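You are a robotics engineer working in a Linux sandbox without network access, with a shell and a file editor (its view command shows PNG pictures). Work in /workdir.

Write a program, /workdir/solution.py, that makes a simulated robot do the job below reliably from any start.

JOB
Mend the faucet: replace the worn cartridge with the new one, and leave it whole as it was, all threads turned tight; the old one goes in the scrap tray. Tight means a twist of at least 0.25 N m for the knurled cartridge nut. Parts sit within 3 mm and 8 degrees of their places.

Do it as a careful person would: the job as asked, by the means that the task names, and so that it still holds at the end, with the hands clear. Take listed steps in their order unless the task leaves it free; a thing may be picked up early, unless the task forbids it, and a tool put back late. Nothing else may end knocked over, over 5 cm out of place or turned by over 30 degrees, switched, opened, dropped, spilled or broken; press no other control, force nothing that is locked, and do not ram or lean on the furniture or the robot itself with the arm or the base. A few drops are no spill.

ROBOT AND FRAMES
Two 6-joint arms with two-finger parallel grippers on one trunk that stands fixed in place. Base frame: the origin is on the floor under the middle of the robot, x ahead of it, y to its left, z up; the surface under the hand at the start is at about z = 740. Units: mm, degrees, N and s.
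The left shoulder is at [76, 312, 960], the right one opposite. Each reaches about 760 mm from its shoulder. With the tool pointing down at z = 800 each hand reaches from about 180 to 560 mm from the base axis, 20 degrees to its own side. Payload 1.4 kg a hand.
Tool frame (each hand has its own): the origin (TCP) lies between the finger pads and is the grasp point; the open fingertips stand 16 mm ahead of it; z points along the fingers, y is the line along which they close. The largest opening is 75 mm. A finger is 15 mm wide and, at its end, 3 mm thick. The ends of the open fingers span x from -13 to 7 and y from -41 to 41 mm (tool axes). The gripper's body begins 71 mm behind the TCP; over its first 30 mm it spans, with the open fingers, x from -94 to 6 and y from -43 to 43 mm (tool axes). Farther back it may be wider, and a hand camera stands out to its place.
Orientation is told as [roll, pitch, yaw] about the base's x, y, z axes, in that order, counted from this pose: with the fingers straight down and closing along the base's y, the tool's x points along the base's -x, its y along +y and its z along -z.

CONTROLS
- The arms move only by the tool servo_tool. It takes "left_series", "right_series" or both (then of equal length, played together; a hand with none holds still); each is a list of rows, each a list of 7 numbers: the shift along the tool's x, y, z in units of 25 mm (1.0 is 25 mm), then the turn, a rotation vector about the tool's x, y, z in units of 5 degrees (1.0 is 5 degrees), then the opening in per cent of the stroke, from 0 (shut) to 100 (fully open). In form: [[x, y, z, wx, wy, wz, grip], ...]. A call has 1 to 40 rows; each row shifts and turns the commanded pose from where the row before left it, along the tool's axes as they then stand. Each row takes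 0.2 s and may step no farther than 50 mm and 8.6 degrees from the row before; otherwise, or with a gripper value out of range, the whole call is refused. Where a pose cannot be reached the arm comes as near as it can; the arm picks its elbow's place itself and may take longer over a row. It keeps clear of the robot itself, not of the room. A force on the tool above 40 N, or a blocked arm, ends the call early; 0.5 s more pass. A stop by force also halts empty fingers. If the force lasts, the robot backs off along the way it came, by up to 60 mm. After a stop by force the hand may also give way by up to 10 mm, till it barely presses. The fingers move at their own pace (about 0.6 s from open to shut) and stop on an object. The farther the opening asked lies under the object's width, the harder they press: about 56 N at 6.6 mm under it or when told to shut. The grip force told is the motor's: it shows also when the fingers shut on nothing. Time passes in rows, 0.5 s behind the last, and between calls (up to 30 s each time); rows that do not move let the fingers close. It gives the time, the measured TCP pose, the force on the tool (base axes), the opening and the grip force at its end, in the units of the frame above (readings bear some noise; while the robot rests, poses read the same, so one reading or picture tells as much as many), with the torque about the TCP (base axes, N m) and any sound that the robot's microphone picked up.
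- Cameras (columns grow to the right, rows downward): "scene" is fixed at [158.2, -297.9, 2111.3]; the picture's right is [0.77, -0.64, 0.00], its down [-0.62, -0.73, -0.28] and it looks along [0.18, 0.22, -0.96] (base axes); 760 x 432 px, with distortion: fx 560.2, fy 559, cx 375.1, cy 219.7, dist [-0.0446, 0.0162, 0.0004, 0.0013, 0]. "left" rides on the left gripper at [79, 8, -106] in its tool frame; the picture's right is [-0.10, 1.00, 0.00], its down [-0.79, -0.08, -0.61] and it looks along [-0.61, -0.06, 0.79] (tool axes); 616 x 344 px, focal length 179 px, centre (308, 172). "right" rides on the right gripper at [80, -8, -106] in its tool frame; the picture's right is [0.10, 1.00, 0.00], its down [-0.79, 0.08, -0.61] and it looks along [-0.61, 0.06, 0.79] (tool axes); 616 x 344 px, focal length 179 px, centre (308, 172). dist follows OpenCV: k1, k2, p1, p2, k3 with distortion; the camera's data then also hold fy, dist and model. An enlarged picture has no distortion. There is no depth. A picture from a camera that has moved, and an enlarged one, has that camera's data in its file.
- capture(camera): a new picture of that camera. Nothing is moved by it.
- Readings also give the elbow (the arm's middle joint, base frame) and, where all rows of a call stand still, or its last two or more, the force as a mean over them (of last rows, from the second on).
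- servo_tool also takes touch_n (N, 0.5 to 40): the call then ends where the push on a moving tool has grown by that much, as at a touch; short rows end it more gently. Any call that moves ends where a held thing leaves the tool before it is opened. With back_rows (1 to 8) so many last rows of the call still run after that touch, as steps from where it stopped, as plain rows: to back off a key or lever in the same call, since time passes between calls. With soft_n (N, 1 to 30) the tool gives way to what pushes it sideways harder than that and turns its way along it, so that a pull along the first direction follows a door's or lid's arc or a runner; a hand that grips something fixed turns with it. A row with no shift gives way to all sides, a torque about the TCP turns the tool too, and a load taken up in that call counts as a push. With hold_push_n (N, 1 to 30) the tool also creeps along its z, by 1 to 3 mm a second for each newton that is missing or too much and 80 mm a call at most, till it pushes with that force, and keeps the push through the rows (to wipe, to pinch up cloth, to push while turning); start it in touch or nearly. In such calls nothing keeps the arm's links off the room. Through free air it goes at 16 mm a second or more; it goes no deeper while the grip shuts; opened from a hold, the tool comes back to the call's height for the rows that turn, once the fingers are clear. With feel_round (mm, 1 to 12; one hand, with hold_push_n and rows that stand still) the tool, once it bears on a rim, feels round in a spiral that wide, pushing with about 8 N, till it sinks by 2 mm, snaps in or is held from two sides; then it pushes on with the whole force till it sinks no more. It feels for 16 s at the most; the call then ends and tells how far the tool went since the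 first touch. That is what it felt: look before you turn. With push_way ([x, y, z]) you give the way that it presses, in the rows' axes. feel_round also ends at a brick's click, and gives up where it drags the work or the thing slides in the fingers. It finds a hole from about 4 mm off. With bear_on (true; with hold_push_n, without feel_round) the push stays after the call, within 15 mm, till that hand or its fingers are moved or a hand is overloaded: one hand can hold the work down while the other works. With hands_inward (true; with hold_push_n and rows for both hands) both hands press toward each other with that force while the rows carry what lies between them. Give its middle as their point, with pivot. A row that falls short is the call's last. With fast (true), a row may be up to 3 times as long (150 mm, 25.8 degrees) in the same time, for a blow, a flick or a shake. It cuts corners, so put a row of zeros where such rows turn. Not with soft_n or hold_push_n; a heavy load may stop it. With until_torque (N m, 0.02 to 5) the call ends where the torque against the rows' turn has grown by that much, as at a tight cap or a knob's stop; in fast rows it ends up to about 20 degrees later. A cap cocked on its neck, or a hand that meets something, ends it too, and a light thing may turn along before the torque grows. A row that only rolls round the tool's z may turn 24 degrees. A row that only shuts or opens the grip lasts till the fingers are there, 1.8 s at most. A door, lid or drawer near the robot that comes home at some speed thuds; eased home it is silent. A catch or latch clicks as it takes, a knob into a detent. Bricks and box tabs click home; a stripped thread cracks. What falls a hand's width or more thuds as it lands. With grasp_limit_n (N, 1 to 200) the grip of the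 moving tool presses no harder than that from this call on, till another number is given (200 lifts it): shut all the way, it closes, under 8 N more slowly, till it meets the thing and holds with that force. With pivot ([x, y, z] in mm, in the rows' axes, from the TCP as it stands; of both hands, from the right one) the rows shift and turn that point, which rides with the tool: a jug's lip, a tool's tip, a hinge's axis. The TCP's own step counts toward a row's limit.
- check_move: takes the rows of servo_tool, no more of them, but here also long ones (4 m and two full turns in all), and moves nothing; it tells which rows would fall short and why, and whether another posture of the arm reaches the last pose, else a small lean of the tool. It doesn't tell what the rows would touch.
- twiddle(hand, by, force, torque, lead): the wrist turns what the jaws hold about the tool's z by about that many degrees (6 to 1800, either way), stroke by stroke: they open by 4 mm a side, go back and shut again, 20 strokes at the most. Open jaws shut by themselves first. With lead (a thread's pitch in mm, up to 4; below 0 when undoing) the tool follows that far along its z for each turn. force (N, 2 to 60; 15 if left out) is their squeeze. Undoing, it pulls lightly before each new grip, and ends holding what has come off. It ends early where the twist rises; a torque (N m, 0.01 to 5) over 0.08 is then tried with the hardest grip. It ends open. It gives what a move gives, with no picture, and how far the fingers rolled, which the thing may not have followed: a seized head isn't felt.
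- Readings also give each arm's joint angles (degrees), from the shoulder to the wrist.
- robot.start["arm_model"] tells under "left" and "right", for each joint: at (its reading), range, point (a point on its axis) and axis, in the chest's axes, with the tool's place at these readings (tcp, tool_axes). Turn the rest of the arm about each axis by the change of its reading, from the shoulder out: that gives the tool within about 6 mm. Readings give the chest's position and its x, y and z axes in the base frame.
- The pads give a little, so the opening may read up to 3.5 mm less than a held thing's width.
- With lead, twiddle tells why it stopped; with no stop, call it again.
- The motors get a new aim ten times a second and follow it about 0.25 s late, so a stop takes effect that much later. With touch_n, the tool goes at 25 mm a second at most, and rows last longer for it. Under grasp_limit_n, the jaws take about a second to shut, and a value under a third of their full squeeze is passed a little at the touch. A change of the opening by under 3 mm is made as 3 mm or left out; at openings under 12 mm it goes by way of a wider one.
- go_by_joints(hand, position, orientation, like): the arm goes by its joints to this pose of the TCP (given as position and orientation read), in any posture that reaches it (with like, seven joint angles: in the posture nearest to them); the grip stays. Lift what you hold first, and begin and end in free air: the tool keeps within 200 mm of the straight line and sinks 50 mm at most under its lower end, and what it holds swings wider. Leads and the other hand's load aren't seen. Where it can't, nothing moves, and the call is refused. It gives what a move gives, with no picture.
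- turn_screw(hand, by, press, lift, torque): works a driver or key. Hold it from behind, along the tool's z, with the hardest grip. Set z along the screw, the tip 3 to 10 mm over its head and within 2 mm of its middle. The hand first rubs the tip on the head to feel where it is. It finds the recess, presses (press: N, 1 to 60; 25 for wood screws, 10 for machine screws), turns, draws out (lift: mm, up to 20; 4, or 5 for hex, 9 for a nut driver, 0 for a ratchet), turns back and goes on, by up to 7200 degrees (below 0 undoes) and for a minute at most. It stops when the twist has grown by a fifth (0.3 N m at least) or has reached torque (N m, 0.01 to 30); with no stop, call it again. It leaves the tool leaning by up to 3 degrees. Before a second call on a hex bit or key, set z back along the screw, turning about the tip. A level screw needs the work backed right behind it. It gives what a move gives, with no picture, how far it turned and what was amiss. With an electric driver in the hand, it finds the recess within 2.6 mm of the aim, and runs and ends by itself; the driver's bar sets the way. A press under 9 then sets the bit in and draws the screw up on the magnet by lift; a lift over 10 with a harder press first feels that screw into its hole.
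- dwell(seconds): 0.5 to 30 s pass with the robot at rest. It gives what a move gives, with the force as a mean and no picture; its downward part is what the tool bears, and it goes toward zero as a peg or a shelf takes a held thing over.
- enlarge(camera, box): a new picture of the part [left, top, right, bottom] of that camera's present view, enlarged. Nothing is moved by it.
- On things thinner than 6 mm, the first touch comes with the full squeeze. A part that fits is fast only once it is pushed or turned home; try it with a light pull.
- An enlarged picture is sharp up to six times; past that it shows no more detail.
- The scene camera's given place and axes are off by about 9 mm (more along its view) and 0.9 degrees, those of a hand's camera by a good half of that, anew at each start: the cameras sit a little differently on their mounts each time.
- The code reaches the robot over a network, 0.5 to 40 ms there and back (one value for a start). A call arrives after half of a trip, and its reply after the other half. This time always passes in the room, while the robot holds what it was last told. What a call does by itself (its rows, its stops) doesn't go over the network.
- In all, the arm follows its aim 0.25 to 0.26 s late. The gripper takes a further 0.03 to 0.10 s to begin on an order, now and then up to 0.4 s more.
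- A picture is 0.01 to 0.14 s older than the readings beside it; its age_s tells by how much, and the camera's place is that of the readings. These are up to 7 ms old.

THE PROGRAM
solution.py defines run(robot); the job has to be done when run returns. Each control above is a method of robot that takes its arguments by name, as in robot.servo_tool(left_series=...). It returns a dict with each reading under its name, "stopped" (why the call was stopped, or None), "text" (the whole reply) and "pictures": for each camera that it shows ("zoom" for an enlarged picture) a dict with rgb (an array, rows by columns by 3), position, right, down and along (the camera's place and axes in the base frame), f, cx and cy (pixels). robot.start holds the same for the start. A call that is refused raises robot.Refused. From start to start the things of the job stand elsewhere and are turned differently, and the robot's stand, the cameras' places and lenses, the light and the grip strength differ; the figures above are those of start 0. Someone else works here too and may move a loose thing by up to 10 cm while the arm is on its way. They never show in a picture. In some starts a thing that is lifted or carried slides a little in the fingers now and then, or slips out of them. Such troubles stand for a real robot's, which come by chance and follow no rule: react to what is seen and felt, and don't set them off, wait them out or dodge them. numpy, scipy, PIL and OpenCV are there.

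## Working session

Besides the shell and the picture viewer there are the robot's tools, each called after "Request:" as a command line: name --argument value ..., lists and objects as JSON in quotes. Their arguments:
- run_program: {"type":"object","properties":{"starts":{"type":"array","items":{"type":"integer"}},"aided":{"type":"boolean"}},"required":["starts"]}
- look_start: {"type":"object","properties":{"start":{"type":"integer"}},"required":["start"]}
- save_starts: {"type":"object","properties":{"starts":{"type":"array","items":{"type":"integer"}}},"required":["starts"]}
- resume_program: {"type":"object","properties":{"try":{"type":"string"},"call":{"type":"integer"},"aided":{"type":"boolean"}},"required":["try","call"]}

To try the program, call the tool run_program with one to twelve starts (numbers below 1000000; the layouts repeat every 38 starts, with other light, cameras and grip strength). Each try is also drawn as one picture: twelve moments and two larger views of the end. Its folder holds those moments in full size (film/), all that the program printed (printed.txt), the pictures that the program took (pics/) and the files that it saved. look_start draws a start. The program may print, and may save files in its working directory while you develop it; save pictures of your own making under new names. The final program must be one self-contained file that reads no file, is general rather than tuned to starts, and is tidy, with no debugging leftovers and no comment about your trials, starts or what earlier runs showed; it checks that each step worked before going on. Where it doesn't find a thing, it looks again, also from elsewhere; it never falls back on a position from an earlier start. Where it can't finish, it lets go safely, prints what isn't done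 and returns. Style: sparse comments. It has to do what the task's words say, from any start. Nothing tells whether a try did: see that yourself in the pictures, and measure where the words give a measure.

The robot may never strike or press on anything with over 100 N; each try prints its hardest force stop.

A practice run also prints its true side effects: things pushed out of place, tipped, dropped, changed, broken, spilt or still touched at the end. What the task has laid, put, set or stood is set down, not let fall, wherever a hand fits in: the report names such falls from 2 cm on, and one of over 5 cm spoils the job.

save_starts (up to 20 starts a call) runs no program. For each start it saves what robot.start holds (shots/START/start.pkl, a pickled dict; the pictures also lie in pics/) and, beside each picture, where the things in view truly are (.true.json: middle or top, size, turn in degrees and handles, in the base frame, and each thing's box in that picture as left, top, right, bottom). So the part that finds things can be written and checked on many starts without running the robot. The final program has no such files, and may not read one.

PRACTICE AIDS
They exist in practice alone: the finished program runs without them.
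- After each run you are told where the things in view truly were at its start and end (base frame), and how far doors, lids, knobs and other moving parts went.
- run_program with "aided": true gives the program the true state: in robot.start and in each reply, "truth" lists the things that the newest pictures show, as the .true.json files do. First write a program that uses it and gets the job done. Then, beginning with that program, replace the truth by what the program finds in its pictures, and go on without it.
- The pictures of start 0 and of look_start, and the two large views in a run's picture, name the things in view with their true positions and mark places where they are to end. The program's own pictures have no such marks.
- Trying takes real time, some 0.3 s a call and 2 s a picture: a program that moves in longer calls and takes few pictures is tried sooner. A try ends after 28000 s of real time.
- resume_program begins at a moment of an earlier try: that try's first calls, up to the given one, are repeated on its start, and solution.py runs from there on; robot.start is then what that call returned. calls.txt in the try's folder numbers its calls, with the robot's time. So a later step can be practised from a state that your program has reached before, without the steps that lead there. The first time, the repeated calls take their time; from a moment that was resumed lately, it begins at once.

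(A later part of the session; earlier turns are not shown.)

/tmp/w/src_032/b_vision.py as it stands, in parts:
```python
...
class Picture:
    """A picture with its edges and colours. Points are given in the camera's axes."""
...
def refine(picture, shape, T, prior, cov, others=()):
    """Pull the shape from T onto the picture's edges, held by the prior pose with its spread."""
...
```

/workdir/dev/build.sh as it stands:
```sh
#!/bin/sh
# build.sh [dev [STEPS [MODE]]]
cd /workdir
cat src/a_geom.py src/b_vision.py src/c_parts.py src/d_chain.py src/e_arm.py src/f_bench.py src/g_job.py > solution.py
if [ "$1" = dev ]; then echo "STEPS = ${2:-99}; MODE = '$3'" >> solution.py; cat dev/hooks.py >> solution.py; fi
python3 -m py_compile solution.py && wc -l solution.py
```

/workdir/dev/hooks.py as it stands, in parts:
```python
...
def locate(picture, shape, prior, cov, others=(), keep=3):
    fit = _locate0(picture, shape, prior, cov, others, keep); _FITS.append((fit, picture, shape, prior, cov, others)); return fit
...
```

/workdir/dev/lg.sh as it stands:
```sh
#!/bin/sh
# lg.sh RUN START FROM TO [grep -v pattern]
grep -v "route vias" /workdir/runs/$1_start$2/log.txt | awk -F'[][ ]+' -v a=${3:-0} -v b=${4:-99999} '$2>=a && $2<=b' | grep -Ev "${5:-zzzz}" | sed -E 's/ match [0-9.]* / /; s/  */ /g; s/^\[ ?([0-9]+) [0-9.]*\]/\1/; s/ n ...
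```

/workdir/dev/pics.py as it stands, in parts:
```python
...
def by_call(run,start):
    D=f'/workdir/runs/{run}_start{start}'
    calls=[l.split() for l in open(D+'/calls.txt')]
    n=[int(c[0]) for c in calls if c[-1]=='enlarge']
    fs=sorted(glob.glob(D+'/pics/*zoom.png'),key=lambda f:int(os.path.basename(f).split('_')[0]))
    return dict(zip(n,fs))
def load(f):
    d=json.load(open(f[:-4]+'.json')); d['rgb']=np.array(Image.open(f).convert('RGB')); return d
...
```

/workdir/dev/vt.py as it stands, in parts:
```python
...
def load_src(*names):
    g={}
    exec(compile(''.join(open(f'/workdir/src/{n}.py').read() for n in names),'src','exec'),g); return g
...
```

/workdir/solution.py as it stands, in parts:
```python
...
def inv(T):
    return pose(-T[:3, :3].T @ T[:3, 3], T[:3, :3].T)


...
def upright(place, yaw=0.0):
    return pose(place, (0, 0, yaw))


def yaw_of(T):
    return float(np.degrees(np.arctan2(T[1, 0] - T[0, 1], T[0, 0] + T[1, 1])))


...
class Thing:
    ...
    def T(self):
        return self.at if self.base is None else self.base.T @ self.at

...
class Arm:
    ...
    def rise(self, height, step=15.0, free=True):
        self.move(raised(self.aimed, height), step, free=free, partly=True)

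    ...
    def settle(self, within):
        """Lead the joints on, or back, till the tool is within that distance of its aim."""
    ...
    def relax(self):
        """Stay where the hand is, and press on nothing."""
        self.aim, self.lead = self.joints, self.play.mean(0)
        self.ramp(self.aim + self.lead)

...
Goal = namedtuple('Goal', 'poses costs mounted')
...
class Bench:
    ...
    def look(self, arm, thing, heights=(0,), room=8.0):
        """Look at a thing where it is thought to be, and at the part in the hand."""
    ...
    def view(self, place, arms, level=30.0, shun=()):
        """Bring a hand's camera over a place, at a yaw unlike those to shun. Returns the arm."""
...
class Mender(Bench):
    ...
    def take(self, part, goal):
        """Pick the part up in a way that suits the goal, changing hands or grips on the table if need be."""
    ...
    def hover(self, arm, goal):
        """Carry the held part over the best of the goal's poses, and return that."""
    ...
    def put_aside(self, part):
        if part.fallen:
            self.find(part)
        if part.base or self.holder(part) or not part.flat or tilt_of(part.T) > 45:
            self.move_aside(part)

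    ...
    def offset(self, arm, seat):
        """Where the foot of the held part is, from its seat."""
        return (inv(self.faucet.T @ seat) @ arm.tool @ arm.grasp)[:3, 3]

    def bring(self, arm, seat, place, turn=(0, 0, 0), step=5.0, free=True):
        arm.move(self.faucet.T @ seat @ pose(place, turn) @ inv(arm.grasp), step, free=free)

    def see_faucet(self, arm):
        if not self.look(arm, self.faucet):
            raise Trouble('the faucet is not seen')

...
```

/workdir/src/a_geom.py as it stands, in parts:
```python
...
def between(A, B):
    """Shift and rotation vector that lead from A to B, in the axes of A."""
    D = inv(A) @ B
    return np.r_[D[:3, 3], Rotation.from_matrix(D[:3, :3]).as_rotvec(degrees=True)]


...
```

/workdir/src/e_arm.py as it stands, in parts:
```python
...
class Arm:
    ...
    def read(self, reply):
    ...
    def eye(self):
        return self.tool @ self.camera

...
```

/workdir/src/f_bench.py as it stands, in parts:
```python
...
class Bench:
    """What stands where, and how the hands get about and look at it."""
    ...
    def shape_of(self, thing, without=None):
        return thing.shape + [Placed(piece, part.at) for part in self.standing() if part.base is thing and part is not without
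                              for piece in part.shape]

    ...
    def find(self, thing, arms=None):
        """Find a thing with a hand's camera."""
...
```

```bash
cd /workdir && cat > /tmp/w/ent.py <<'E'
import re,glob,sys,numpy as np
for run in sys.argv[1:]:
  for d in sorted(glob.glob(f'/workdir/runs/{run}_start*')):
    try: L=open(d+'/log.txt').read().split('\n')
    except: continue
    out=[];n=0
    for l in L:
        if '=====' in l: n=0
        m=re.search(r'bring \[([^]]*)\] \(\) -> \[([^]]*)\]',l)
        if m:
            a=np.array(m[1].split(),float); 
            if n and abs(a[2]-prev+13)<0.01: n+=0
            if 'prev' in globals() and abs(a[2]-prev+13)<0.01: cnt=globals().get('cnt',0)+1
            prev=a[2]
        m=re.search(r' enter (.*)',l)
        if m: out.append(f"{m[1].split()[0][:4]}:{cnt}"+(' '+m[1][m[1].find('['):] if 'lever [' in m[1] else '')); cnt=0
    print(d.split('/')[-1],*out)
E
python3 /tmp/w/ent.py 028 029 030 031 032 036
```

```text
028_start5Traceback (most recent call last):
  File "/tmp/w/ent.py", line 16, in <module>
    if m: out.append(f"{m[1].split()[0][:4]}:{cnt}"+(' '+m[1][m[1].find('['):] if 'lever [' in m[1] else '')); cnt=0
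                                              ^^^
NameError: name 'cnt' is not defined. Did you mean: 'int'?
```

```bash
cd /workdir && sed -i 's/    out=\[\];n=0/    out=[];n=0;cnt=0;prev=0/' /tmp/w/ent.py && python3 /tmp/w/ent.py 029 030 031 032 036
```

```text
029_start5 new:0 nut:0 ring:0 dome:0 leve:0 [ 0.23 -0.7 ]
030_start0 new:0 new:0 new:0 nut:0 ring:0 dome:0 dome:0 dome:0 dome:0
030_start1 new:0 nut:0 ring:0 dome:0 leve:0 [-0.08 -0.41] leve:0 [-0.07  1.8 ]
030_start10
030_start13 new:0 nut:0 ring:0 dome:0 dome:0 dome:0 dome:0
030_start14 new:0 new:0 new:0 new:0
030_start15 new:0 nut:0 ring:0 dome:0 leve:0 [-0.23  0.26]
030_start18
030_start2 new:0 nut:0 ring:0 dome:0 dome:0 dome:0 leve:0 [-0.58 -1.26]
030_start3
030_start4
030_start7 new:0 nut:0 ring:0 dome:0 leve:0 [0.18 0.54]
030_start9 new:0 nut:0 ring:0 dome:0 dome:0 leve:0 [-0.   -0.13]
031_start15
032_start0 new:1 nut:1 ring:1 dome:1 dome:1 dome:4 dome:1 dome:1 dome:1 leve:4 [0.29 0.04]
032_start1 new:1 nut:1 ring:1 dome:1 leve:24 [0.55 2.31]
032_start10 new:1 nut:1 ring:1 dome:1 leve:2 [-0.94 -0.11]
032_start11 new:1 nut:1 ring:7 dome:1 dome:1 leve:6 [-0.76  0.98]
032_start13 new:1 nut:1 ring:1 ring:1 dome:1 leve:4 [-1.29 -0.86]
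032_start14 new:1 nut:1 ring:1 dome:1 leve:5 [0.65 1.62]
032_start18 new:1 nut:1 ring:2 dome:2 TROU:30 leve:11 [0.11 0.81]
032_start3 new:1 nut:1 ring:2 ring:1
032_start4 new:1 nut:1 ring:1 dome:2 leve:8 [0.43 1.71]
032_start5 new:1 nut:1 ring:1 dome:2 leve:5 [-0.19  0.81]
032_start6 new:1 nut:1 ring:1 dome:1 leve:12 [-0.09  1.32]
032_start8
036_start12 new:1 nut:1 ring:2 dome:1 leve:1 [-0.51  0.36]
036_start18 new:1 nut:1 ring:2 dome:1 TROU:30 leve:1 [0.24 0.02]
036_start3 new:1 nut:1 ring:1 dome:1 leve:1 [-0.97  0.04]
036_start8 new:1 nut:1 ring:1 dome:1 leve:17 [-1.27  0.51]
```

```bash
cd /workdir && W=260 dev/lg.sh 036 8 363 551 | cut -c1-260; echo; W=200 dev/lg.sh 036 12 89 240; ls runs/036_start12; cat runs/036_start12/printed.txt
```

```text
363 sight l faucet True 0.73 -> (476.6,177.7,740 y-0.6 t0) 
363 sight l nut True n3 score 0.76 -> (476.7,177.4,834.3 y-15.6 t0.5) TRUE [475, 180] foot 834 y-1 t0
363 fit nut at (0.1,-0.3,94.3 y-15 t0.5) TRUE [475, 180] foot 834 y-1 t0 stem -0.5 TRUE [475, 181] foot 802 y-1 t0
363 ===== tighten the nut
363 stroke (-5, np.float64(-73), np.float64(53))
366 travel l (473,178.3,905.5 y-10 t5) err [-0.45 2.74 1.57]
367 sight l faucet True 0.68 -> (476.5,177.7,740 y-0.6 t0) 
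367 sight l nut True n3 score 0.75 -> (476.2,177.7,834.3 y-15.6 t0.2) TRUE [475, 180] foot 834 y-1 t0
373 sight l faucet True 0.69 -> (476.4,178,740 y-0.6 t0) 
383 screw (np.float64(-126), 21, -10, 0.25) twist 0.09 rose -0.6 w 47.6 .07 .05 .09 .07 .04 .08 .08 TRUE [475, 180] foot 833 y-126 t0
396 screw (np.float64(-126), 21, -10, 0.25) twist 0.09 rose -0.6 w 46.8 .09 .06 .07 .07 .07 .05 TRUE [475, 180] foot 833 y109 t0
410 screw (np.float64(-126), 21, -10, 0.25) twist 0.10 rose -0.4 w 47.6 .01 .03 .10 .07 .08 .10 TRUE [475, 180] foot 832 y-16 t0
414 sight l faucet True 0.70 -> (476.4,178.1,740 y-0.6 t0) 
428 screw (np.float64(-126), 21, -10, 0.25) twist 0.11 rose -1 w 46.8 .06 .08 .11 .06 .06 .10 TRUE [475, 180] foot 832 y-140 t0
441 screw (np.float64(-126), 21, -10, 0.25) twist 0.11 rose -0.9 w 47.6 .04 .10 .04 .09 .11 .05 TRUE [475, 180] foot 831 y95 t0
455 screw (np.float64(-126), 21, -10, 0.25) twist 0.11 rose -1.2 w 46.8 .09 .11 .08 .06 .08 .05 TRUE [475, 180] foot 831 y-28 t0
459 sight l faucet True 0.70 -> (476.4,178.3,740 y-0.5 t0) 
470 screw (np.float64(-126), 21, -10, 0.25) twist 0.10 rose -1.3 w 47.2 .04 .08 .10 .07 .10 .02 TRUE [475, 180] foot 830 y-153 t0
483 screw (np.float64(-126), 21, -10, 0.25) twist 0.09 rose -0.5 w 47.2 .09 .08 .04 .09 .05 .06 TRUE [475, 180] foot 830 y84 t0
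496 screw (np.float64(-126), 21, -10, 0.25) twist 0.12 rose -0.8 w 47.6 .12 .08 .07 .08 .06 .11 TRUE [475, 180] foot 829 y-41 t0
500 sight l faucet True 0.69 -> (476.4,178.4,740 y-0.5 t0) 
510 screw (np.float64(-126), 21, -10, 0.25) twist 0.12 rose -1.4 w 47.2 .03 .06 .07 .09 .11 .12 TRUE [475, 180] foot 829 y-164 t0
525 screw (np.float64(-126), 21, -10, 0.25) twist 0.12 rose -1 w 47.2 .12 .07 .08 .08 .04 .08 TRUE [475, 180] foot 828 y70 t0
536 screw (np.float64(-126), 21, -10, 0.25) twist 0.72 rose -0.6 w 46.8 .06 .04 .08 .72 TRUE [475, 180] foot 828 y-3 t0
540 sight l faucet True 0.69 -> (476.5,178.5,740 y-0.5 t0) 
547 screw (-24, 1.5, 0, 0.55) twist 0.57 rose 0.2 w 47.2 .15 .45 .57 TRUE [475, 180] foot 828 y-3 t0
551 tighten TRUE [475, 180] foot 828 y-3 t0
551 ===== fit the ring
551 plan ring left (316.4,238.3,758 y30 t0) stops False

89 sight l ring True 0.77 -> (401.3,160.2,740 y-30 t0) TRUE [400, 162] foot 740 y-31 t0
89 ===== take the nut off
89 stroke (-10, np.float64(-78), np.float64(48))
92 travel l (520.9,180,906 y-15 t10) err [ 0.23 -0.03 -1.22]
93 sight l faucet True 0.67 -> (525.3,179.3,740 y0.2 t0) 
93 sight l nut True n3 score 0.79 -> (525.1,179.3,827.9 y0.2 t0.4) TRUE [525, 180] foot 828 y0 t0
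99 sight l faucet True 0.65 -> (525.3,178.9,740 y0.3 t0) 
105 screw (np.float64(126), 180, 16) twist 0.02 rose 1.1 w 47.2 .02 TRUE [525, 180] foot 828 y126 t0
113 screw (np.float64(126), 180, 16) twist 0.02 rose 1.2 w 46.8 .02 TRUE [525, 180] foot 829 y-109 t0
121 screw (np.float64(126), 180, 16) twist 0.04 rose 1.3 w 47.2 .04 TRUE [525, 180] foot 830 y17 t0
125 sight l faucet True 0.62 -> (525.3,178.7,740 y0.3 t0) 
130 screw (np.float64(126), 180, 16) twist 0.04 rose 1.4 w 47 .04 TRUE [525, 180] foot 830 y143 t0
139 screw (np.float64(126), 180, 16) twist 0.05 rose 1.4 w 46.8 .05 TRUE [525, 180] foot 831 y-90 t0
147 screw (np.float64(126), 180, 16) twist 0.02 rose 1.4 w 47.2 .02 TRUE [525, 180] foot 831 y36 t0
151 sight l faucet True 0.65 -> (525.4,178.6,740 y0.4 t0) 
156 screw (np.float64(126), 180, 16) twist 0.03 rose 1.2 w 46.8 .03 TRUE [525, 180] foot 832 y162 t0
168 screw (np.float64(126), 180, 16) twist 0.04 rose 1.6 w 47.2 .04 TRUE [525, 180] foot 832 y-72 t0
176 screw (np.float64(126), 180, 16) twist 0.04 rose 1.1 w 47 .04 TRUE [525, 180] foot 833 y55 t0
180 sight l faucet True 0.63 -> (525.5,178.4,740 y0.5 t0) 
189 screw (np.float64(126), 180, 16) twist 0.10 rose 1 w 46.8 .10 TRUE [525, 180] foot 833 y-179 t0
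197 screw (np.float64(126), 180, 16) twist 0.11 rose 1.7 w 47.2 .11 TRUE [525, 180] foot 834 y-53 t0
206 screw (np.float64(126), 180, 16) twist 0.00 rose 11.1 w 46.8 .00 TRUE [524, 179] foot 844 y72 t1
209 STOP stopped in row 10 (left hand): the held thing left the tool; the commanded pose is now the measured one
209 ===== take the nut off
211 travel l (462.7,161.6,977.6 y15 t30) err [0.3 1. 1.68]
212 sight l faucet True 0.50 -> (525.8,178.4,740 y0.1 t0) 
212 sight l nut True n30 score 0.71 -> (525.5,178.4,833.7 y-14.8 t0.1) TRUE [525, 180] foot 834 y7 t0
212 find nut flat False base True
212 plan nut left (525.5,175.5,851.7 y90.2 t0.1) stops False
215 travel l (525.5,175.5,905 y90.2 t0.1) err [ 1.75 0.34 -0.07]
216 sight l faucet True 0.68 -> (525.6,178.6,740 y0.2 t0) 
216 sight l nut True 0.76 -> (525.6,178.4,834 y-14.8 t0.4) TRUE [525, 180] foot 834 y7 t0
219 sight l faucet True 0.68 -> (525.5,178.6,740 y0.2 t0) 
219 sight l nut True 0.77 -> (525.6,178.4,834 y-14.7 t0.4) TRUE [525, 180] foot 834 y7 t0
226 close_on nut True w 47.2 tool (525.5,175.6,852.5 y90.5 t0.6)
228 pick nut True
230 travel l (319.2,357.1,838 y75 t0) err [ 0.23 0.97 -1.4 ]
231 sight_held nut True n2 score 0.73 -> (320.3,361.5,818.1 y-30.1 t1) TRUE [321, 360] foot 819 y-9 t1
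237 lower (320,360,740 y-30 t0)
238 sight l nut True 0.74 -> (317.8,359.6,740 y-30 t0) TRUE [319, 360] foot 740 y-8 t0
238 ===== put the worn cartridge in the scrap tray
238 plan worn cartridge left (520.1,180,858.9 y-14.8 t20) stops True
calls.txt
dbg.pkl
film
film.png
log.txt
pics
printed.txt
solution.py
take the nut off: the nut slipped out of the fingers
The faucet is mended.
calls 685 pics 82 real 900 cpu 63
```

```bash
cd /workdir && cat > dev/x_lever.py <<'E'

def _hook(s, arm, seat, corner, a, d, far, press, bias):
    mouth = arm.held.mouth - arm.held.seat
    corner = np.array(corner); lean = (-a * corner[1], a * corner[0], 0)
    s.bring(arm, seat, (*(d * corner + bias), mouth + 6), lean)
    s.see_faucet(arm)
    s.bring(arm, seat, (*(d * corner + bias), mouth + 6), lean)
    arm.settle(1.0)
    s.bring(arm, seat, (*(d * corner + bias), mouth - press), lean, step=3, free=False)
    p0 = s.offset(arm, seat)
    s.bring(arm, seat, (*(-far * corner + bias), mouth - press), lean, step=2, free=False)
    p1 = s.offset(arm, seat)
    s.bring(arm, seat, (*p1[:2], mouth - 12), step=2, free=False)
    p2 = s.offset(arm, seat)
    print(corner, a, d, far, press, bias.round(1), p0.round(1), p1.round(1), p2.round(1), 'IN' if p2[2] < mouth - 4 else '--')
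    arm.relax()
    arm.rise(mouth + 9 - p2[2], 6, free=False)
    for _ in range(3):
        if s.offset(arm, seat)[2] < mouth + 2: arm.rise(8, 6, free=False)
    s.bring(arm, seat, (0, 0, mouth + 9))

def _exp(s):
    s.look(s.faucet.seen_by, s.faucet)
    part = s.lever
    goal = Goal(np.array([s.faucet.T @ upright((0, 0, part.seat), 0)]), np.zeros(1), True)
    s.put_aside(part)
    arm = s.faucet.seen_by
    s.view(s.faucet.T[:3, 3], [arm], 110); s.look(arm, s.worn)
    goal = Goal(np.array([s.faucet.T @ upright((0, 0, part.seat), yaw_of(s.worn.at))]), np.zeros(1), True)
    arm = s.take(part, goal)
    seat = inv(s.faucet.T) @ s.hover(arm, goal)
    s.see_faucet(arm)
    rng = np.random.default_rng(1)
    for a, d, far, press in EXP:
        for corner in itertools.product((1, -1), repeat=2):
            try: _hook(s, arm, seat, corner, a, d, far, press, rng.normal(0, 0.5, 2))
            except Dropped: raise
            except Trouble as e: print(corner, e)
_steps1 = Mender.steps
Mender.steps = lambda s: _steps1(s)[:1] + [('exp', lambda: _exp(s))]
EXP = [(6, 3, 8, 9), (4, 3, 8, 9), (6, 3, 14, 14)]
E
sh dev/build.sh dev 99 && cat dev/x_lever.py >> solution.py
```

```text
1759 solution.py
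```

Request:
run_program --starts '[18,8]' --aided true

```text
start 18: the program ran to its end; ended at 309 s after 203 calls; force stops 0; side effects: none; picture: runs/037_start18/film.png
truly, at the start (base frame, mm): new cartridge middle [590.0, 150.0, 778.0], turned -5.0 degrees; faucet lever middle [475.0, 366.0, 872.0], turned -180.0 degrees; faucet dome middle [475.0, 330.0, 842.0], turned -180.0 degrees; scrap tray top [413.0, 216.0, 744.0], turned -22.0 degrees; bleach cup middle [230.0, 340.0, 756.0], turned -82.0 degrees; scrap tray middle [413.0, 216.0, 751.0], turned -22.0 degrees; cup cover middle [290.0, 140.0, 749.0], turned -86.0 degrees
truly, at the end (base frame, mm): new cartridge middle [590.0, 150.0, 778.0], turned -5.0 degrees; heat limit ring middle [475.0, 330.0, 848.0], turned -180.0 degrees; faucet lever middle [356.0, 391.0, 752.0], turned 180.0 degrees; faucet dome middle [475.0, 330.0, 842.0], turned -180.0 degrees; worn cartridge middle [475.0, 331.0, 840.0], turned -180.0 degrees; scrap tray top [413.0, 216.0, 744.0], turned -22.0 degrees; bleach cup middle [230.0, 340.0, 756.0], turned -82.0 degrees; scrap tray middle [413.0, 216.0, 751.0], turned -22.0 degrees; cup cover middle [290.0, 140.0, 749.0], turned -86.0 degrees
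[1 1] 6 3 8 9 [0.2 0.4] [ 4.6  4.7 16.2] [-0.3 -2.3 12.5] [ 0.9 -0.7  4.9] IN
[ 1 -1] 6 3 8 9 [ 0.2 -0.7] [ 4.7 -3.8 15.9] [-0.1  2.3 17. ] [ 1.   1.8 16.9] --
[-1  1] 6 3 8 9 [0.5 0.2] [-2.6  2.7 15.1] [ 1.5 -0.9 15.3] [-0.2 -0.3  4.4] IN
[-1 -1] 6 3 8 9 [-0.3  0.3] [-3.6 -2.2 15.3] [ 1.2  1.6 15.7] [ 0.7  1.2 15.6] --
[1 1] 4 3 8 9 [0.2 0.1] [ 4.3  3.7 15.7] [-0.2 -1.3 12.5] [ 0.5 -0.4  4.7] IN
[ 1 -1] 4 3 8 9 [0.  0.3] [ 4.1 -2.6 15.9] [-0.2  3.5 13.4] [0.5 2.6 6. ] IN
[-1  1] 4 3 8 9 [-0.4 -0.1] [-4.   2.6 15.3] [ 0.6 -1.8  7.7] [ 0.  -0.6  6.2] IN
[-1 -1] 4 3 8 9 [-0.2  0.3] [-2.9 -3.7 15.8] [ 1.5  2.7 16.1] [ 1.2  1.5 15.8] --
[1 1] 6 3 14 14 [ 0.  -0.1] [ 6.4  1.5 15.6] [ 2.8 -3.1 16.8] [ 4.2 -2.2 16.6] --
[ 1 -1] 6 3 14 14 [-0.4 -0.1] [ 4.7 -2.4 15.9] [-1.1  4.4  9.6] [1.  3.1 4. ] IN
[-1  1] 6 3 14 14 [ 0.  -0.1] [-3.1  3.9 14.5] [ 1.1 -2.3  6.6] [ 0.2 -0.6  3.6] IN
[-1 -1] 6 3 14 14 [0.6 0.5] [-3.9 -3.9 15. ] [ 1.2  2.  15.4] [ 1.1  1.3 15.7] --
The faucet is mended.
calls 203 pics 28 real 380 cpu 31

start 8: the program ran to its end; ended at 95 s after 46 calls; force stops 0; side effects: none; picture: runs/037_start8/film.png
truly, at the start (base frame, mm): new cartridge middle [566.0, 22.0, 778.0], turned 76.0 degrees; heat limit ring middle [475.0, 180.0, 848.0], turned -180.0 degrees; faucet lever middle [475.0, 216.0, 872.0], turned -180.0 degrees; faucet dome middle [475.0, 180.0, 842.0], turned -180.0 degrees; scrap tray top [423.0, -181.0, 744.0], turned 138.0 degrees; scrap tray middle [423.0, -181.0, 751.0], turned 138.0 degrees; cup cover middle [290.0, -10.0, 749.0], turned -86.0 degrees; bleach cup middle [230.0, 190.0, 756.0], turned -82.0 degrees; leaflet middle [750.0, -49.0, 873.0], turned -100.0 degrees
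truly, at the end (base frame, mm): new cartridge middle [566.0, 22.0, 778.0], turned 76.0 degrees; heat limit ring middle [475.0, 180.0, 848.0], turned -180.0 degrees; faucet lever middle [475.0, 216.0, 872.0], turned -180.0 degrees; knurled cartridge nut middle [475.0, 180.0, 835.0], turned -180.0 degrees; faucet dome middle [475.0, 180.0, 842.0], turned -180.0 degrees; worn cartridge middle [475.0, 181.0, 840.0], turned -180.0 degrees; scrap tray top [423.0, -181.0, 744.0], turned 138.0 degrees; bleach cup middle [230.0, 190.0, 756.0], turned -82.0 degrees; scrap tray middle [423.0, -181.0, 751.0], turned 138.0 degrees
exp: no hand can bring the lever where it has to go
exp: no hand can bring the lever where it has to go
exp: no hand can bring the lever where it has to go
exp: no hand can bring the lever where it has to go
exp: no hand can bring the lever where it has to go
exp: no hand can bring the lever where it has to go
Not done: exp
calls 46 pics 19 real 85 cpu 45
```

```bash
cd /workdir && W=200 dev/lg.sh 037 8 0 60; W=200 dev/lg.sh 036 8 13 40
```

```text
0 ===== find the faucet, the new cartridge and the tray
4 find_camera left 0.77
8 find_camera right 0.78
11 travel l (433.4,214.3,940.6 y-30 t15) err [-0.46 0.18 0.03]
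13 sight l faucet True n4 score 0.49 -> (467.3,177.8,740 y-7.6 t0) 
13 find faucet flat True base False
13 survey shift [ 4.81 -19.72 0. ] tray (423.2,-188.1,740 y48 t0) new (556.3,17.1,740 y-63.4 t0)
14 sight l faucet True 0.49 -> (466.7,177.5,740 y-7.9 t0) 
14 plan lever left (466.2,174,879.8 y82.1 t9) stops False
17 travel l (466.2,174,906.3 y82.1 t9) err [ 1.01 -0.4 1.14]
18 sight l faucet False 0.40 -> (466.7,177.5,740 y-7.9 t0) 
18 close_on lever False w 51.2 tool (467.3,173.6,907.5 y82 t9.1)
18 pick lever False
20 travel l (433.1,177.5,990.6 y0 t15) err [-1.44 0.23 0.46]
21 sight l faucet False 0.36 -> (466.7,177.5,740 y-7.9 t0) 
23 travel l (410.4,145,882.6 y30 t30) err [1.32 0.07 2.34]
26 travel l (491.3,274.8,895.6 y30 t15) err [-3.83 1.01 -1.27]
27 sight l lever False n50 score 0.43 -> (466.7,177.5,860.5 y-7.9 t3) TRUE [475, 216] foot 858 y0 t3
32 travel l (474.8,275.2,895.6 y-45 t15) err [-1.98 -0.05 -0.82]
35 travel l (481.5,69.7,861.9 y30 t45) err [-0.45 0.3 -0.02]
36 sight l lever False n50 score 0.36 -> (466.7,177.5,860.5 y-7.9 t3) TRUE [475, 216] foot 858 y0 t3
38 travel l (472.5,130,900 y90 t0) err [ 1.17 -0.15 -7.15]
39 sight l lever True n50 score 0.57 -> (431.7,157.5,755 y-100.2 t106.3) TRUE [475, 216] foot 858 y0 t3
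39 find lever flat False base False
39 plan TROUBLE no hand can bring the lever where it has to go
40 sight l faucet False 0.35 -> (466.5,177.1,740 y-7.8 t0) 
40 plan TROUBLE no hand can bring the lever where it has to go
41 sight l faucet False 0.35 -> (466.5,177.1,740 y-7.8 t0) 
41 plan TROUBLE no hand can bring the lever where it has to go
42 sight l faucet False 0.35 -> (466.5,177.1,740 y-7.8 t0) 
42 plan TROUBLE no hand can bring the lever where it has to go
43 sight l faucet False 0.35 -> (466.5,177.1,740 y-7.8 t0) 
43 plan TROUBLE no hand can bring the lever where it has to go
44 sight l faucet False 0.35 -> (466.5,177.1,740 y-7.8 t0) 
44 plan TROUBLE no hand can bring the lever where it has to go
46 play [[-0.25 -0.84 -0.56 -0.26 -0.35 -0.25]
 [ 0.25 0.54 0.53 0.25 0.32 0.34]] errors [ 0.1 -0.04 0.07 -3.24 -1.13 -0.22] [0. 0. 0. 0. 0. 0.]
13 sight l faucet True n4 score 0.50 -> (468.7,177,740 y-7.4 t0) 
13 find faucet flat True base False
13 survey shift [ 3.67 -20.51 0. ] tray (421.2,-189.6,740 y48.4 t0) new (554,16.5,740 y-71.6 t0)
13 ===== take the lever off
13 plan lever left (468.2,173.4,879.8 y82.6 t9) stops False
16 travel l (468.2,173.4,906.3 y82.6 t9) err [ 1.37 -1. -0.19]
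17 sight l faucet True 0.50 -> (473.3,175.9,740 y-0.8 t0) 
17 sight l lever True 0.73 -> (473.2,176.7,860.5 y-0.7 t3.7) TRUE [475, 216] foot 858 y0 t3
20 sight l faucet True 0.59 -> (474.2,176.3,740 y-0.2 t0) 
20 sight l lever True 0.76 -> (474.3,177.1,860.7 y-0 t3.4) TRUE [475, 216] foot 858 y0 t3
27 close_on lever True w 29.6 tool (474.8,174.6,880.2 y90.3 t8.7)
29 pick lever True
31 travel l (400,355.4,839.1 y90 t12) err [-3.43 1.4 -1.9 ]
32 sight_held lever True n2 score 0.79 -> (396.3,361,817.9 y0 t1.3) TRUE [396, 393] foot 819 y0 t1
38 lower (400,360,740 y0 t0)
39 sight l lever True 0.75 -> (400.2,359.7,740 y-0.3 t0) TRUE [399, 391] foot 740 y0 t0
39 ===== take the dome off
39 plan dome left (474.2,173.5,845 y89.6 t0) stops False
```

```bash
cd /workdir && python3 dev/pics.py 037:8:13,18,21,39 2 1 && cat dev/vt.py
```

```text
import sys,json,glob,os,pickle,time
import numpy as np, cv2
from PIL import Image
np.set_printoptions(precision=2,suppress=True,linewidth=200)
def load_src(*names):
    g={}
    exec(compile(''.join(open(f'/workdir/src/{n}.py').read() for n in names),'src','exec'),g); return g
def shot(run,n):
    f=glob.glob(f'/workdir/runs/{run}*/pics/{n:03d}_*.png')[0]
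    d=json.load(open(f[:-4]+'.json')); d['rgb']=np.array(Image.open(f).convert('RGB')); return d
def campose(d):
    T=np.eye(4); T[:3,:3]=np.array([d['right'],d['down'],d['along']]).T
    u,_,v=np.linalg.svd(T[:3,:3]); T[:3,:3]=u@v; T[:3,3]=d['position']; return T
def draw(pic,items,k=2,text=''):
    im=cv2.resize(pic.rgb.astype(np.uint8),None,fx=k,fy=k,interpolation=cv2.INTER_CUBIC)
    cols=[(255,0,255),(0,255,255),(255,255,0),(255,128,0)]
    for i,u in enumerate(items):
        for p in u: cv2.circle(im,(int(((p[0]+.5)*k-.5)*16),int(((p[1]+.5)*k-.5)*16)),int(10*k),cols[i%4],-1,cv2.LINE_AA,4)
    cv2.putText(im,text,(4,16),cv2.FONT_HERSHEY_SIMPLEX,0.5,(255,255,0),1,cv2.LINE_AA)
    return im
def sheet(ims,cols=2,out='/tmp/m.png'):
    h=max(i.shape[0] for i in ims); w=max(i.shape[1] for i in ims)
    W=np.zeros((h*((len(ims)+cols-1)//cols),w*cols,3),np.uint8)
    for k,i in enumerate(ims): W[k//cols*h:k//cols*h+i.shape[0],k%cols*w:k%cols*w+i.shape[1]]=i
    Image.fromarray(W).save(out)
```

View /tmp/m.png

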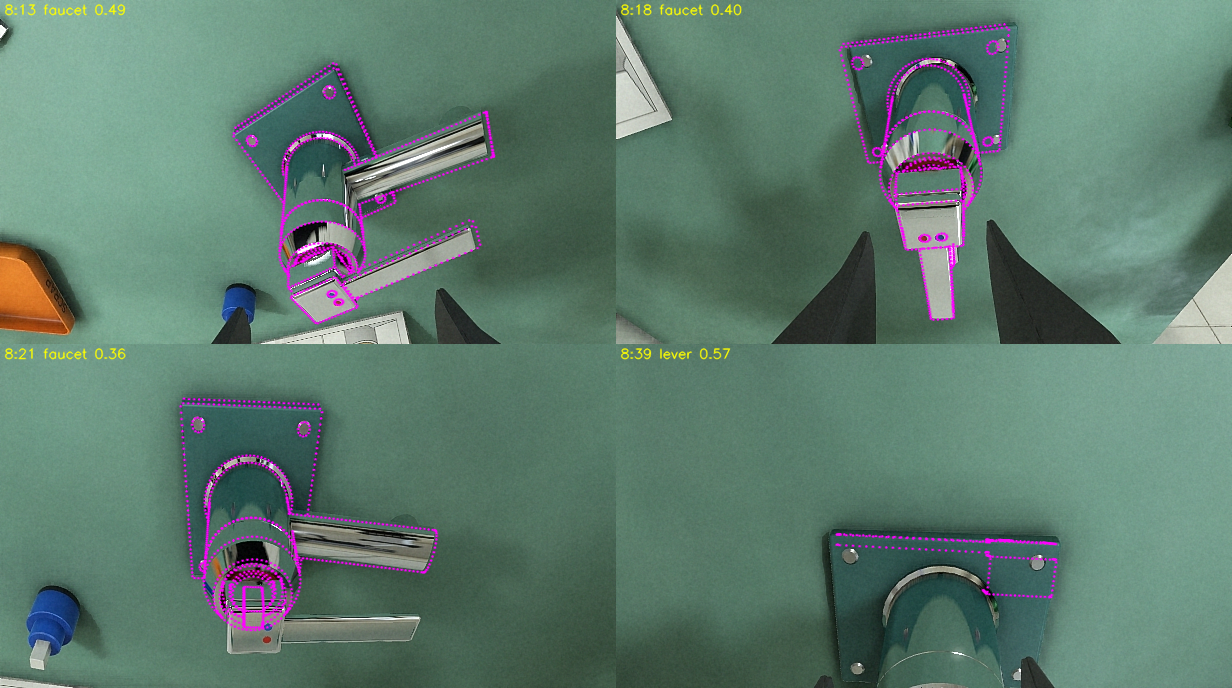

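```bash
cd /workdir && for s in 18 3 8 12; do tail -1 runs/036_start$s/log.txt | sed 's/.*errors//'; done; cat dev/replay.py dev/sightings.py; grep -h "sight . faucet" runs/036_start8/log.txt | head -5 | cut -c1-200;  grep -h "sight . faucet" runs/037_start8/log.txt | head -5 | cut -c1-200
```

```text
 [ 0.02 -0.28  0.05  1.43 -0.85 -1.29] [0. 0. 0. 0. 0. 0.]
 [ 0.11 -0.29  0.11  1.39 -0.5  -1.04] [ 0.04 -0.01  0.1   3.85  1.03  0.58]
 [ 0.23  0.07 -0.07 -4.73  1.26  6.59] [ 0.    0.02  0.05 -3.25  0.51  0.87]
 [ 0.11 -0.27  0.13  0.29  0.91 -1.35] [ 0.01 -0.14 -0.02  4.02 -0.55  3.58]
import sys; sys.path.insert(0,'/workdir/dev')
from pics import *
D=pickle.load(open('/tmp/w/sight.pkl','rb'))
def go(src,verbose=False,mod=None):
    g={}; txt=''.join(open(f'{src}/{n}.py').read() for n in ('a_geom','b_vision','c_parts','d_chain','e_arm','f_bench'))
    for a,b in (mod or []): assert a in txt; txt=txt.replace(a,b)
    exec(txt,g); between,inv,stepped,Fit=g['between'],g['inv'],g['stepped'],g['Fit']; tot=[]
    for s,d in D.items():
        class R: start=pickle.load(open(f'/workdir/shots/{s}/start.pkl','rb'))
        b=g['Bench'](R); arm=b.arms[0]; arm.camera=d['cam']; b.faucet.at=stepped(d['true'],(4,-4,0,0,0,3)); inn=[]
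        for k,r in enumerate(d['rows']):
            def locate(pic,shape,prior,cov,others):
                w=between(prior,r['T']); K=cov@np.linalg.inv(cov+r['cov']); inn.append(np.r_[w,w@np.linalg.solve(cov+r['cov'],w)])
                return Fit(stepped(prior,K@w),cov-K@cov,1,99,1)
            g['locate']=locate
            T=arm.chain.poses(r['q'][None])[0]
            from scipy.spatial.transform import Rotation
            arm.read({'left_orientation':Rotation.from_matrix(T[:3,:3]@g['TOOL_DOWN']).as_euler('xyz',degrees=True),'left_position':T[:3,3],'left_grip_width':75,'left_elbow':0,'stopped':None,'left_torque':np.zeros(3),'text':''})
            b.sight(arm,None,b.faucet,[b.faucet.T],g['FIXED'] if k else g['MOVED'])
        inn=np.array(inn); tot.append(np.r_[np.sqrt((inn[1:,:6]**2).mean(0)),np.median(inn[1:,6])])
        e=b.errors.mean[:6] if hasattr(b,'errors') else arm.errors[:6]
        if verbose: print(s,tot[-1],between(d['true'],b.faucet.T)[[0,1,5]],e)
    print(src,mod,np.mean(tot,0))
if __name__=='__main__':
    go('/workdir/src',True)
import sys; sys.path.insert(0,'/workdir/dev')
from pics import *
g=load_src('a_geom','b_vision','c_parts','d_chain','e_arm','f_bench'); globals().update({k:v for k,v in g.items() if k[0]!='_'})
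FA={0:(525,130),1:(425,330),2:(525,330),3:(475,180),4:(525,130),5:(425,230),6:(425,230),7:(525,230),8:(475,180),9:(475,180),10:(525,130),11:(525,230),12:(525,180),13:(475,130),14:(525,180),15:(425,280),16:(475,280),17:(475,280),18:(475,330),19:(425,180)}
out={}
for run,starts in (('032',(0,1,3,4,5,6,8,10,11,13,14,18)),('030',(2,7,9,15))):
  for s in starts:
    class R: start=pickle.load(open(f'/workdir/shots/{s}/start.pkl','rb'))
    arm=Arm(R,'left'); nominal=arm.camera.copy()
    dbg=pickle.load(open(f'/workdir/runs/{run}_start{s}/dbg.pkl','rb')); files=by_call(run,s)
    cam=inv([d for d in dbg['draw'] if d[1]=='fingers'][0][4])
    log={int(l[1:5]):l for l in open(f'/workdir/runs/{run}_start{s}/log.txt') if ' sight l faucet True' in l}
    rows=[]
    for call,tag,score,px,T,prior,cov in dbg['draw']:
        if tag!='faucet' or call not in log: continue
        shot=load(files[call]); pic=Picture(shot)
        reading=camera_pose(shot)@inv(nominal); q=arm.chain.joints(reading[None])[0][0]
        # keep only the edges that the run's own fit had in view
        mask=np.ones(pic.rgb.shape[:2],np.uint8)
        for u in px: cv2.circle(mask,(int(u[0]),int(u[1])),9,0,-1)
        wide=spread(6,6,6,3,3,3); pic.covered=mask
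        fit=refine(pic,BODY,T,T,wide); fit=refine(pic,BODY,fit.T,fit.T,wide)
        rows.append(dict(call=call,q=q,T=fit.T,cov=fit.cov,match=fit.match,score=score,T0=T))
    out[s]=dict(rows=rows,cam=cam,true=upright((*FA[s],740),0))
    print(s,len(rows),np.median([r['match'] for r in rows]),between(rows[0]['T0'],rows[0]['T']),rows[0]['match'],flush=True)
pickle.dump(out,open('/tmp/w/sight.pkl','wb'))
[  13   11.7]   sight l faucet True n4 score 0.50 match 0.54 cnt 343 d[25.46 -0.61 -4.93  1.31  3.46  0.2 ] -> (468.7,177.0,740.0 y-7.4 t0.0) 
[  17   24.8]   sight l faucet True n1 score 0.50 match 0.55 cnt 370 d[-6.6  -5.    2.25 -1.27  2.13  0.16] -> (473.3,175.9,740.0 y-0.8 t0.0) 
[  20   29.0]   sight l faucet True n1 score 0.59 match 0.62 cnt 420 d[-1.    1.52 -0.34 -0.25  0.53  0.17] -> (474.2,176.3,740.0 y-0.2 t0.0) 
[  43   61.0]   sight l faucet True n1 score 0.67 match 0.69 cnt 521 d[ 0.42  0.51  1.78 -0.45  0.13  0.  ] -> (474.3,176.6,740.0 y-0.9 t0.0) 
[  46   64.8]   sight l faucet True n1 score 0.68 match 0.69 cnt 492 d[ 0.13  2.62 -0.27  0.01  0.1   0.31] -> (474.4,177.0,740.0 y-0.9 t0.0) 
[  13   11.6]   sight l faucet True n4 score 0.49 match 0.52 cnt 330 d[21.68 -0.45 -3.75  1.17  2.99  0.93] -> (467.3,177.8,740.0 y-7.6 t0.0) 
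[  14   11.6] sight l faucet True n1 score 0.49 match 0.50 cnt 318 d[ 0.07  0.24  0.32  0.03  0.06 -0.03] -> (466.7,177.5,740.0 y-7.9 t0.0) 
[  18   25.4]   sight l faucet False n1 score 0.40 match 0.42 cnt 285 d[-2.64 -4.22  1.17 -0.77  0.77 -0.19] -> (466.7,177.5,740.0 y-7.9 t0.0) 
[  21   31.6]  sight l faucet False n1 score 0.36 match 0.37 cnt 268 d[-2.99  1.19 -2.01  0.26  0.75  0.13] -> (466.7,177.5,740.0 y-7.9 t0.0) 
[  40   73.1] sight l faucet False n1 score 0.35 match 0.37 cnt 244 d[ 2.27 -5.76 -0.46 -1.1   0.02 -0.27] -> (466.5,177.1,740.0 y-7.8 t0.0) 
```

```bash
cd /workdir && cat > dev/t_first.py <<'E'
import sys; sys.path.insert(0,'/workdir/dev')
from pics import *
g=load_src('a_geom','b_vision','c_parts','d_chain','e_arm','f_bench'); globals().update({k:v for k,v in g.items() if k[0]!='_'})
class R: start=pickle.load(open('/workdir/shots/8/start.pkl','rb'))
b=Bench(R); b.faucet.at=np.eye(4); shape=b.shape_of(b.faucet)
def again(pic,fit,prior,cov,n=4):
    out=[]
    for _ in range(n):
        fit=refine(pic,shape,fit.T,prior,cov); out.append(fit.match)
    return np.array(out)
for run,starts in (('037',(8,)),('036',(8,3,12,18)),('032',(8,4,0,11,13))):
  for s in starts:
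    dbg=pickle.load(open(f'/workdir/runs/{run}_start{s}/dbg.pkl','rb')); files=by_call(run,s)
    for call,tag,score,px,T,prior,cov in [d for d in dbg['draw'] if d[1]=='faucet'][:3 if s==8 else 2]:
        pic=Picture(load(files[call])); t=time.time()
        f0=locate(pic,shape,prior,cov); t0=time.time()-t
        f1=locate(pic,shape,prior,cov,keep=8); f2=locate(pic,shape,prior,cov*4); f3=locate(pic,shape,f0.T,cov)
        print(run,s,call,f'{score:.2f} base {f0.match:.2f} ({t0:.1f}s)',again(pic,f0,prior,cov),f'keep8 {f1.match:.2f} wide {f2.match:.2f} re {f3.match:.2f}',between(f0.T,max((f1,f2,f3),key=lambda f:f.match).T),flush=True)
E
python3 dev/t_first.py
```

```text
037 8 13 0.49 base 0.52 (1.5s) [0.53 0.54 0.54 0.54] keep8 0.52 wide 0.54 re 0.55 [ 0.29 -0.66 -3.3   0.42  1.38  0.13]
037 8 14 0.49 base 0.50 (0.5s) [0.49 0.5  0.5  0.49] keep8 0.50 wide 0.50 re 0.50 [-0.08  0.01 -0.09  0.08  0.21 -0.08]
037 8 18 0.40 base 0.42 (1.3s) [0.41 0.41 0.42 0.41] keep8 0.42 wide 0.53 re 0.47 [-3.82 -0.3  -0.29 -0.28  1.78  0.33]
036 8 13 0.50 base 0.54 (1.1s) [0.52 0.52 0.52 0.52] keep8 0.54 wide 0.53 re 0.56 [ 0.34 -0.5  -2.13  0.29  0.77 -0.1 ]
036 8 17 0.50 base 0.55 (1.4s) [0.56 0.57 0.58 0.58] keep8 0.56 wide 0.67 re 0.67 [-2.26 -0.18 -0.93 -0.38  1.07  0.03]
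036 8 20 0.59 base 0.60 (0.6s) [0.59 0.58 0.59 0.59] keep8 0.60 wide 0.63 re 0.63 [-0.7  -0.01 -0.51 -0.19  0.34  0.06]
036 3 13 0.55 base 0.56 (1.5s) [0.55 0.56 0.56 0.56] keep8 0.56 wide 0.56 re 0.56 [ 0.04 -0.06 -0.23  0.07  0.13 -0.06]
036 3 17 0.64 base 0.65 (1.4s) [0.66 0.65 0.65 0.65] keep8 0.65 wide 0.66 re 0.66 [ 0.14  0.04 -0.26 -0.08 -0.07  0.  ]
036 12 13 0.55 base 0.56 (1.5s) [0.55 0.55 0.56 0.55] keep8 0.56 wide 0.56 re 0.56 [0. 0. 0. 0. 0. 0.]
036 12 17 0.63 base 0.64 (1.4s) [0.64 0.64 0.64 0.64] keep8 0.64 wide 0.64 re 0.64 [ 0.07  0.04 -0.28 -0.03 -0.03 -0.03]
036 18 13 0.57 base 0.58 (1.3s) [0.56 0.56 0.56 0.57] keep8 0.58 wide 0.58 re 0.58 [ 0.07 -0.02 -0.33  0.11  0.14  0.03]
036 18 17 0.67 base 0.67 (0.4s) [0.67 0.67 0.67 0.67] keep8 0.67 wide 0.68 re 0.68 [ 0.01  0.04 -0.08 -0.   -0.    0.02]
032 8 10 0.46 base 0.51 (1.2s) [0.52 0.52 0.52 0.52] keep8 0.51 wide 0.56 re 0.56 [-0.21 -0.57 -3.22  0.32  1.35  1.04]
032 8 13 0.40 base 0.42 (1.0s) [0.43 0.42 0.42 0.42] keep8 0.42 wide 0.53 re 0.47 [-4.97 -0.19 -0.32 -0.25  2.31  0.45]
032 8 16 0.44 base 0.42 (0.7s) [0.4  0.4  0.39 0.4 ] keep8 0.42 wide 0.45 re 0.42 [-1.91 -0.05  0.08 -0.04  0.89  0.27]
032 4 10 0.51 base 0.52 (1.7s) [0.51 0.51 0.51 0.51] keep8 0.52 wide 0.52 re 0.52 [-0.   -0.03 -0.31  0.21  0.16  0.06]
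032 4 13 0.60 base 0.61 (1.2s) [0.62 0.61 0.61 0.61] keep8 0.61 wide 0.63 re 0.62 [-0.33 -0.3   0.49 -0.05  0.18  0.23]
032 0 10 0.54 base 0.55 (1.4s) [0.54 0.55 0.54 0.54] keep8 0.55 wide 0.55 re 0.56 [ 0.03 -0.07 -0.07 -0.02  0.01 -0.04]
032 0 13 0.64 base 0.65 (1.0s) [0.65 0.65 0.65 0.65] keep8 0.65 wide 0.65 re 0.65 [ 0.    0.   -0.01  0.   -0.    0.01]
032 11 10 0.50 base 0.53 (1.0s) [0.59 0.6  0.6  0.6 ] keep8 0.53 wide 0.59 re 0.59 [ 1.65  0.07 -0.01  0.02 -0.77  0.18]
032 11 13 0.63 base 0.65 (1.4s) [0.65 0.64 0.64 0.64] keep8 0.65 wide 0.65 re 0.66 [ 0.1   0.02 -0.36 -0.13 -0.05 -0.01]
032 13 10 0.57 base 0.57 (1.1s) [0.57 0.57 0.57 0.57] keep8 0.57 wide 0.57 re 0.57 [-0.03  0.03  0.15 -0.02 -0.05 -0.02]
032 13 13 0.66 base 0.66 (1.0s) [0.66 0.66 0.66 0.66] keep8 0.66 wide 0.66 re 0.66 [-0.07 -0.02 -0.01 -0.01  0.05  0.06]
```

```bash
cd /workdir && cat > /tmp/w/cnt.py <<'E'
import re,glob,collections,numpy as np
D=collections.defaultdict(list)
for f in glob.glob('/workdir/runs/03[26]_start*/log.txt'):
    for l in open(f):
        m=re.search(r'sight [lr] (.*?) (True|False) n(\d+) score (\S+) match (\S+) cnt (\d+).*-> \([^,]*,[^,]*,(\S+)',l)
        if m and m[2]=='True': D[m[1],'table' if float(m[7])<770 else 'on'].append((float(m[4]),float(m[6])))
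        m=re.search(r'sight_held (.*?) (True|False) n(\d+) score (\S+) match (\S+) cnt (\d+)',l)
        if m: D[m[1],'held'].append((float(m[4]),float(m[6])))
for k,v in sorted(D.items()):
    v=np.array(v); print(k,len(v),'score',np.percentile(v[:,0],[0,5,50,95]).round(2),'cnt',np.percentile(v[:,1],[0,5,50,95]).round())
E
python3 /tmp/w/cnt.py; grep "sight l lever" runs/037_start8/log.txt | cut -c1-120
```

```text
('dome', 'held') 63 score [0.63 0.68 0.76 0.81] cnt [116. 126. 140. 152.]
('dome', 'on') 68 score [0.62 0.64 0.68 0.72] cnt [120. 126. 141. 155.]
('dome', 'table') 66 score [0.67 0.7  0.75 0.79] cnt [156. 163. 170. 177.]
('faucet', 'table') 682 score [0.4  0.58 0.67 0.71] cnt [196. 270. 375. 493.]
('lever', 'held') 93 score [0.67 0.68 0.74 0.78] cnt [ 89.  94. 103. 109.]
('lever', 'on') 46 score [0.68 0.71 0.74 0.78] cnt [126. 130. 138. 147.]
('lever', 'table') 60 score [0.68 0.69 0.72 0.75] cnt [126. 133. 138. 148.]
('new cartridge', 'held') 43 score [0.59 0.61 0.67 0.74] cnt [134. 142. 159. 177.]
('new cartridge', 'on') 29 score [0.55 0.63 0.69 0.74] cnt [ 88.  93. 123. 161.]
('new cartridge', 'table') 156 score [0.56 0.63 0.7  0.74] cnt [163. 186. 200. 221.]
('nut', 'held') 46 score [0.65 0.67 0.74 0.78] cnt [68. 69. 82. 90.]
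('nut', 'on') 78 score [0.69 0.72 0.77 0.8 ] cnt [74. 79. 87. 92.]
('nut', 'table') 51 score [0.6  0.66 0.74 0.77] cnt [ 90.  98. 108. 111.]
('ring', 'held') 56 score [0.65 0.67 0.72 0.78] cnt [51. 58. 64. 71.]
('ring', 'on') 55 score [0.73 0.74 0.76 0.79] cnt [65. 70. 73. 76.]
('ring', 'table') 58 score [0.65 0.69 0.77 0.8 ] cnt [76. 82. 94. 96.]
('scrap tray', 'table') 30 score [0.59 0.6  0.64 0.69] cnt [105. 112. 118. 126.]
('worn cartridge', 'held') 25 score [0.61 0.61 0.67 0.74] cnt [139. 140. 153. 171.]
('worn cartridge', 'on') 32 score [0.57 0.61 0.67 0.73] cnt [127. 132. 150. 167.]
('worn cartridge', 'table') 41 score [0.6  0.61 0.68 0.73] cnt [174. 179. 197. 210.]
[  27   39.4]  sight l lever False n50 score 0.43 match 0.44 cnt 33 d[16.02 -6.49  3.31  1.59  4.16 -5.28] -> (466.7,177
[  36   59.3]  sight l lever False n50 score 0.36 match 0.41 cnt 61 d[ 23.31 -33.41 -12.36  -4.06 -12.77  -9.17] -> (466
[  39   73.1]  sight l lever True n50 score 0.57 match 0.60 cnt 114 d[  0.84  -6.4  -18.34   8.62  16.65  -0.4 ] -> (431
```

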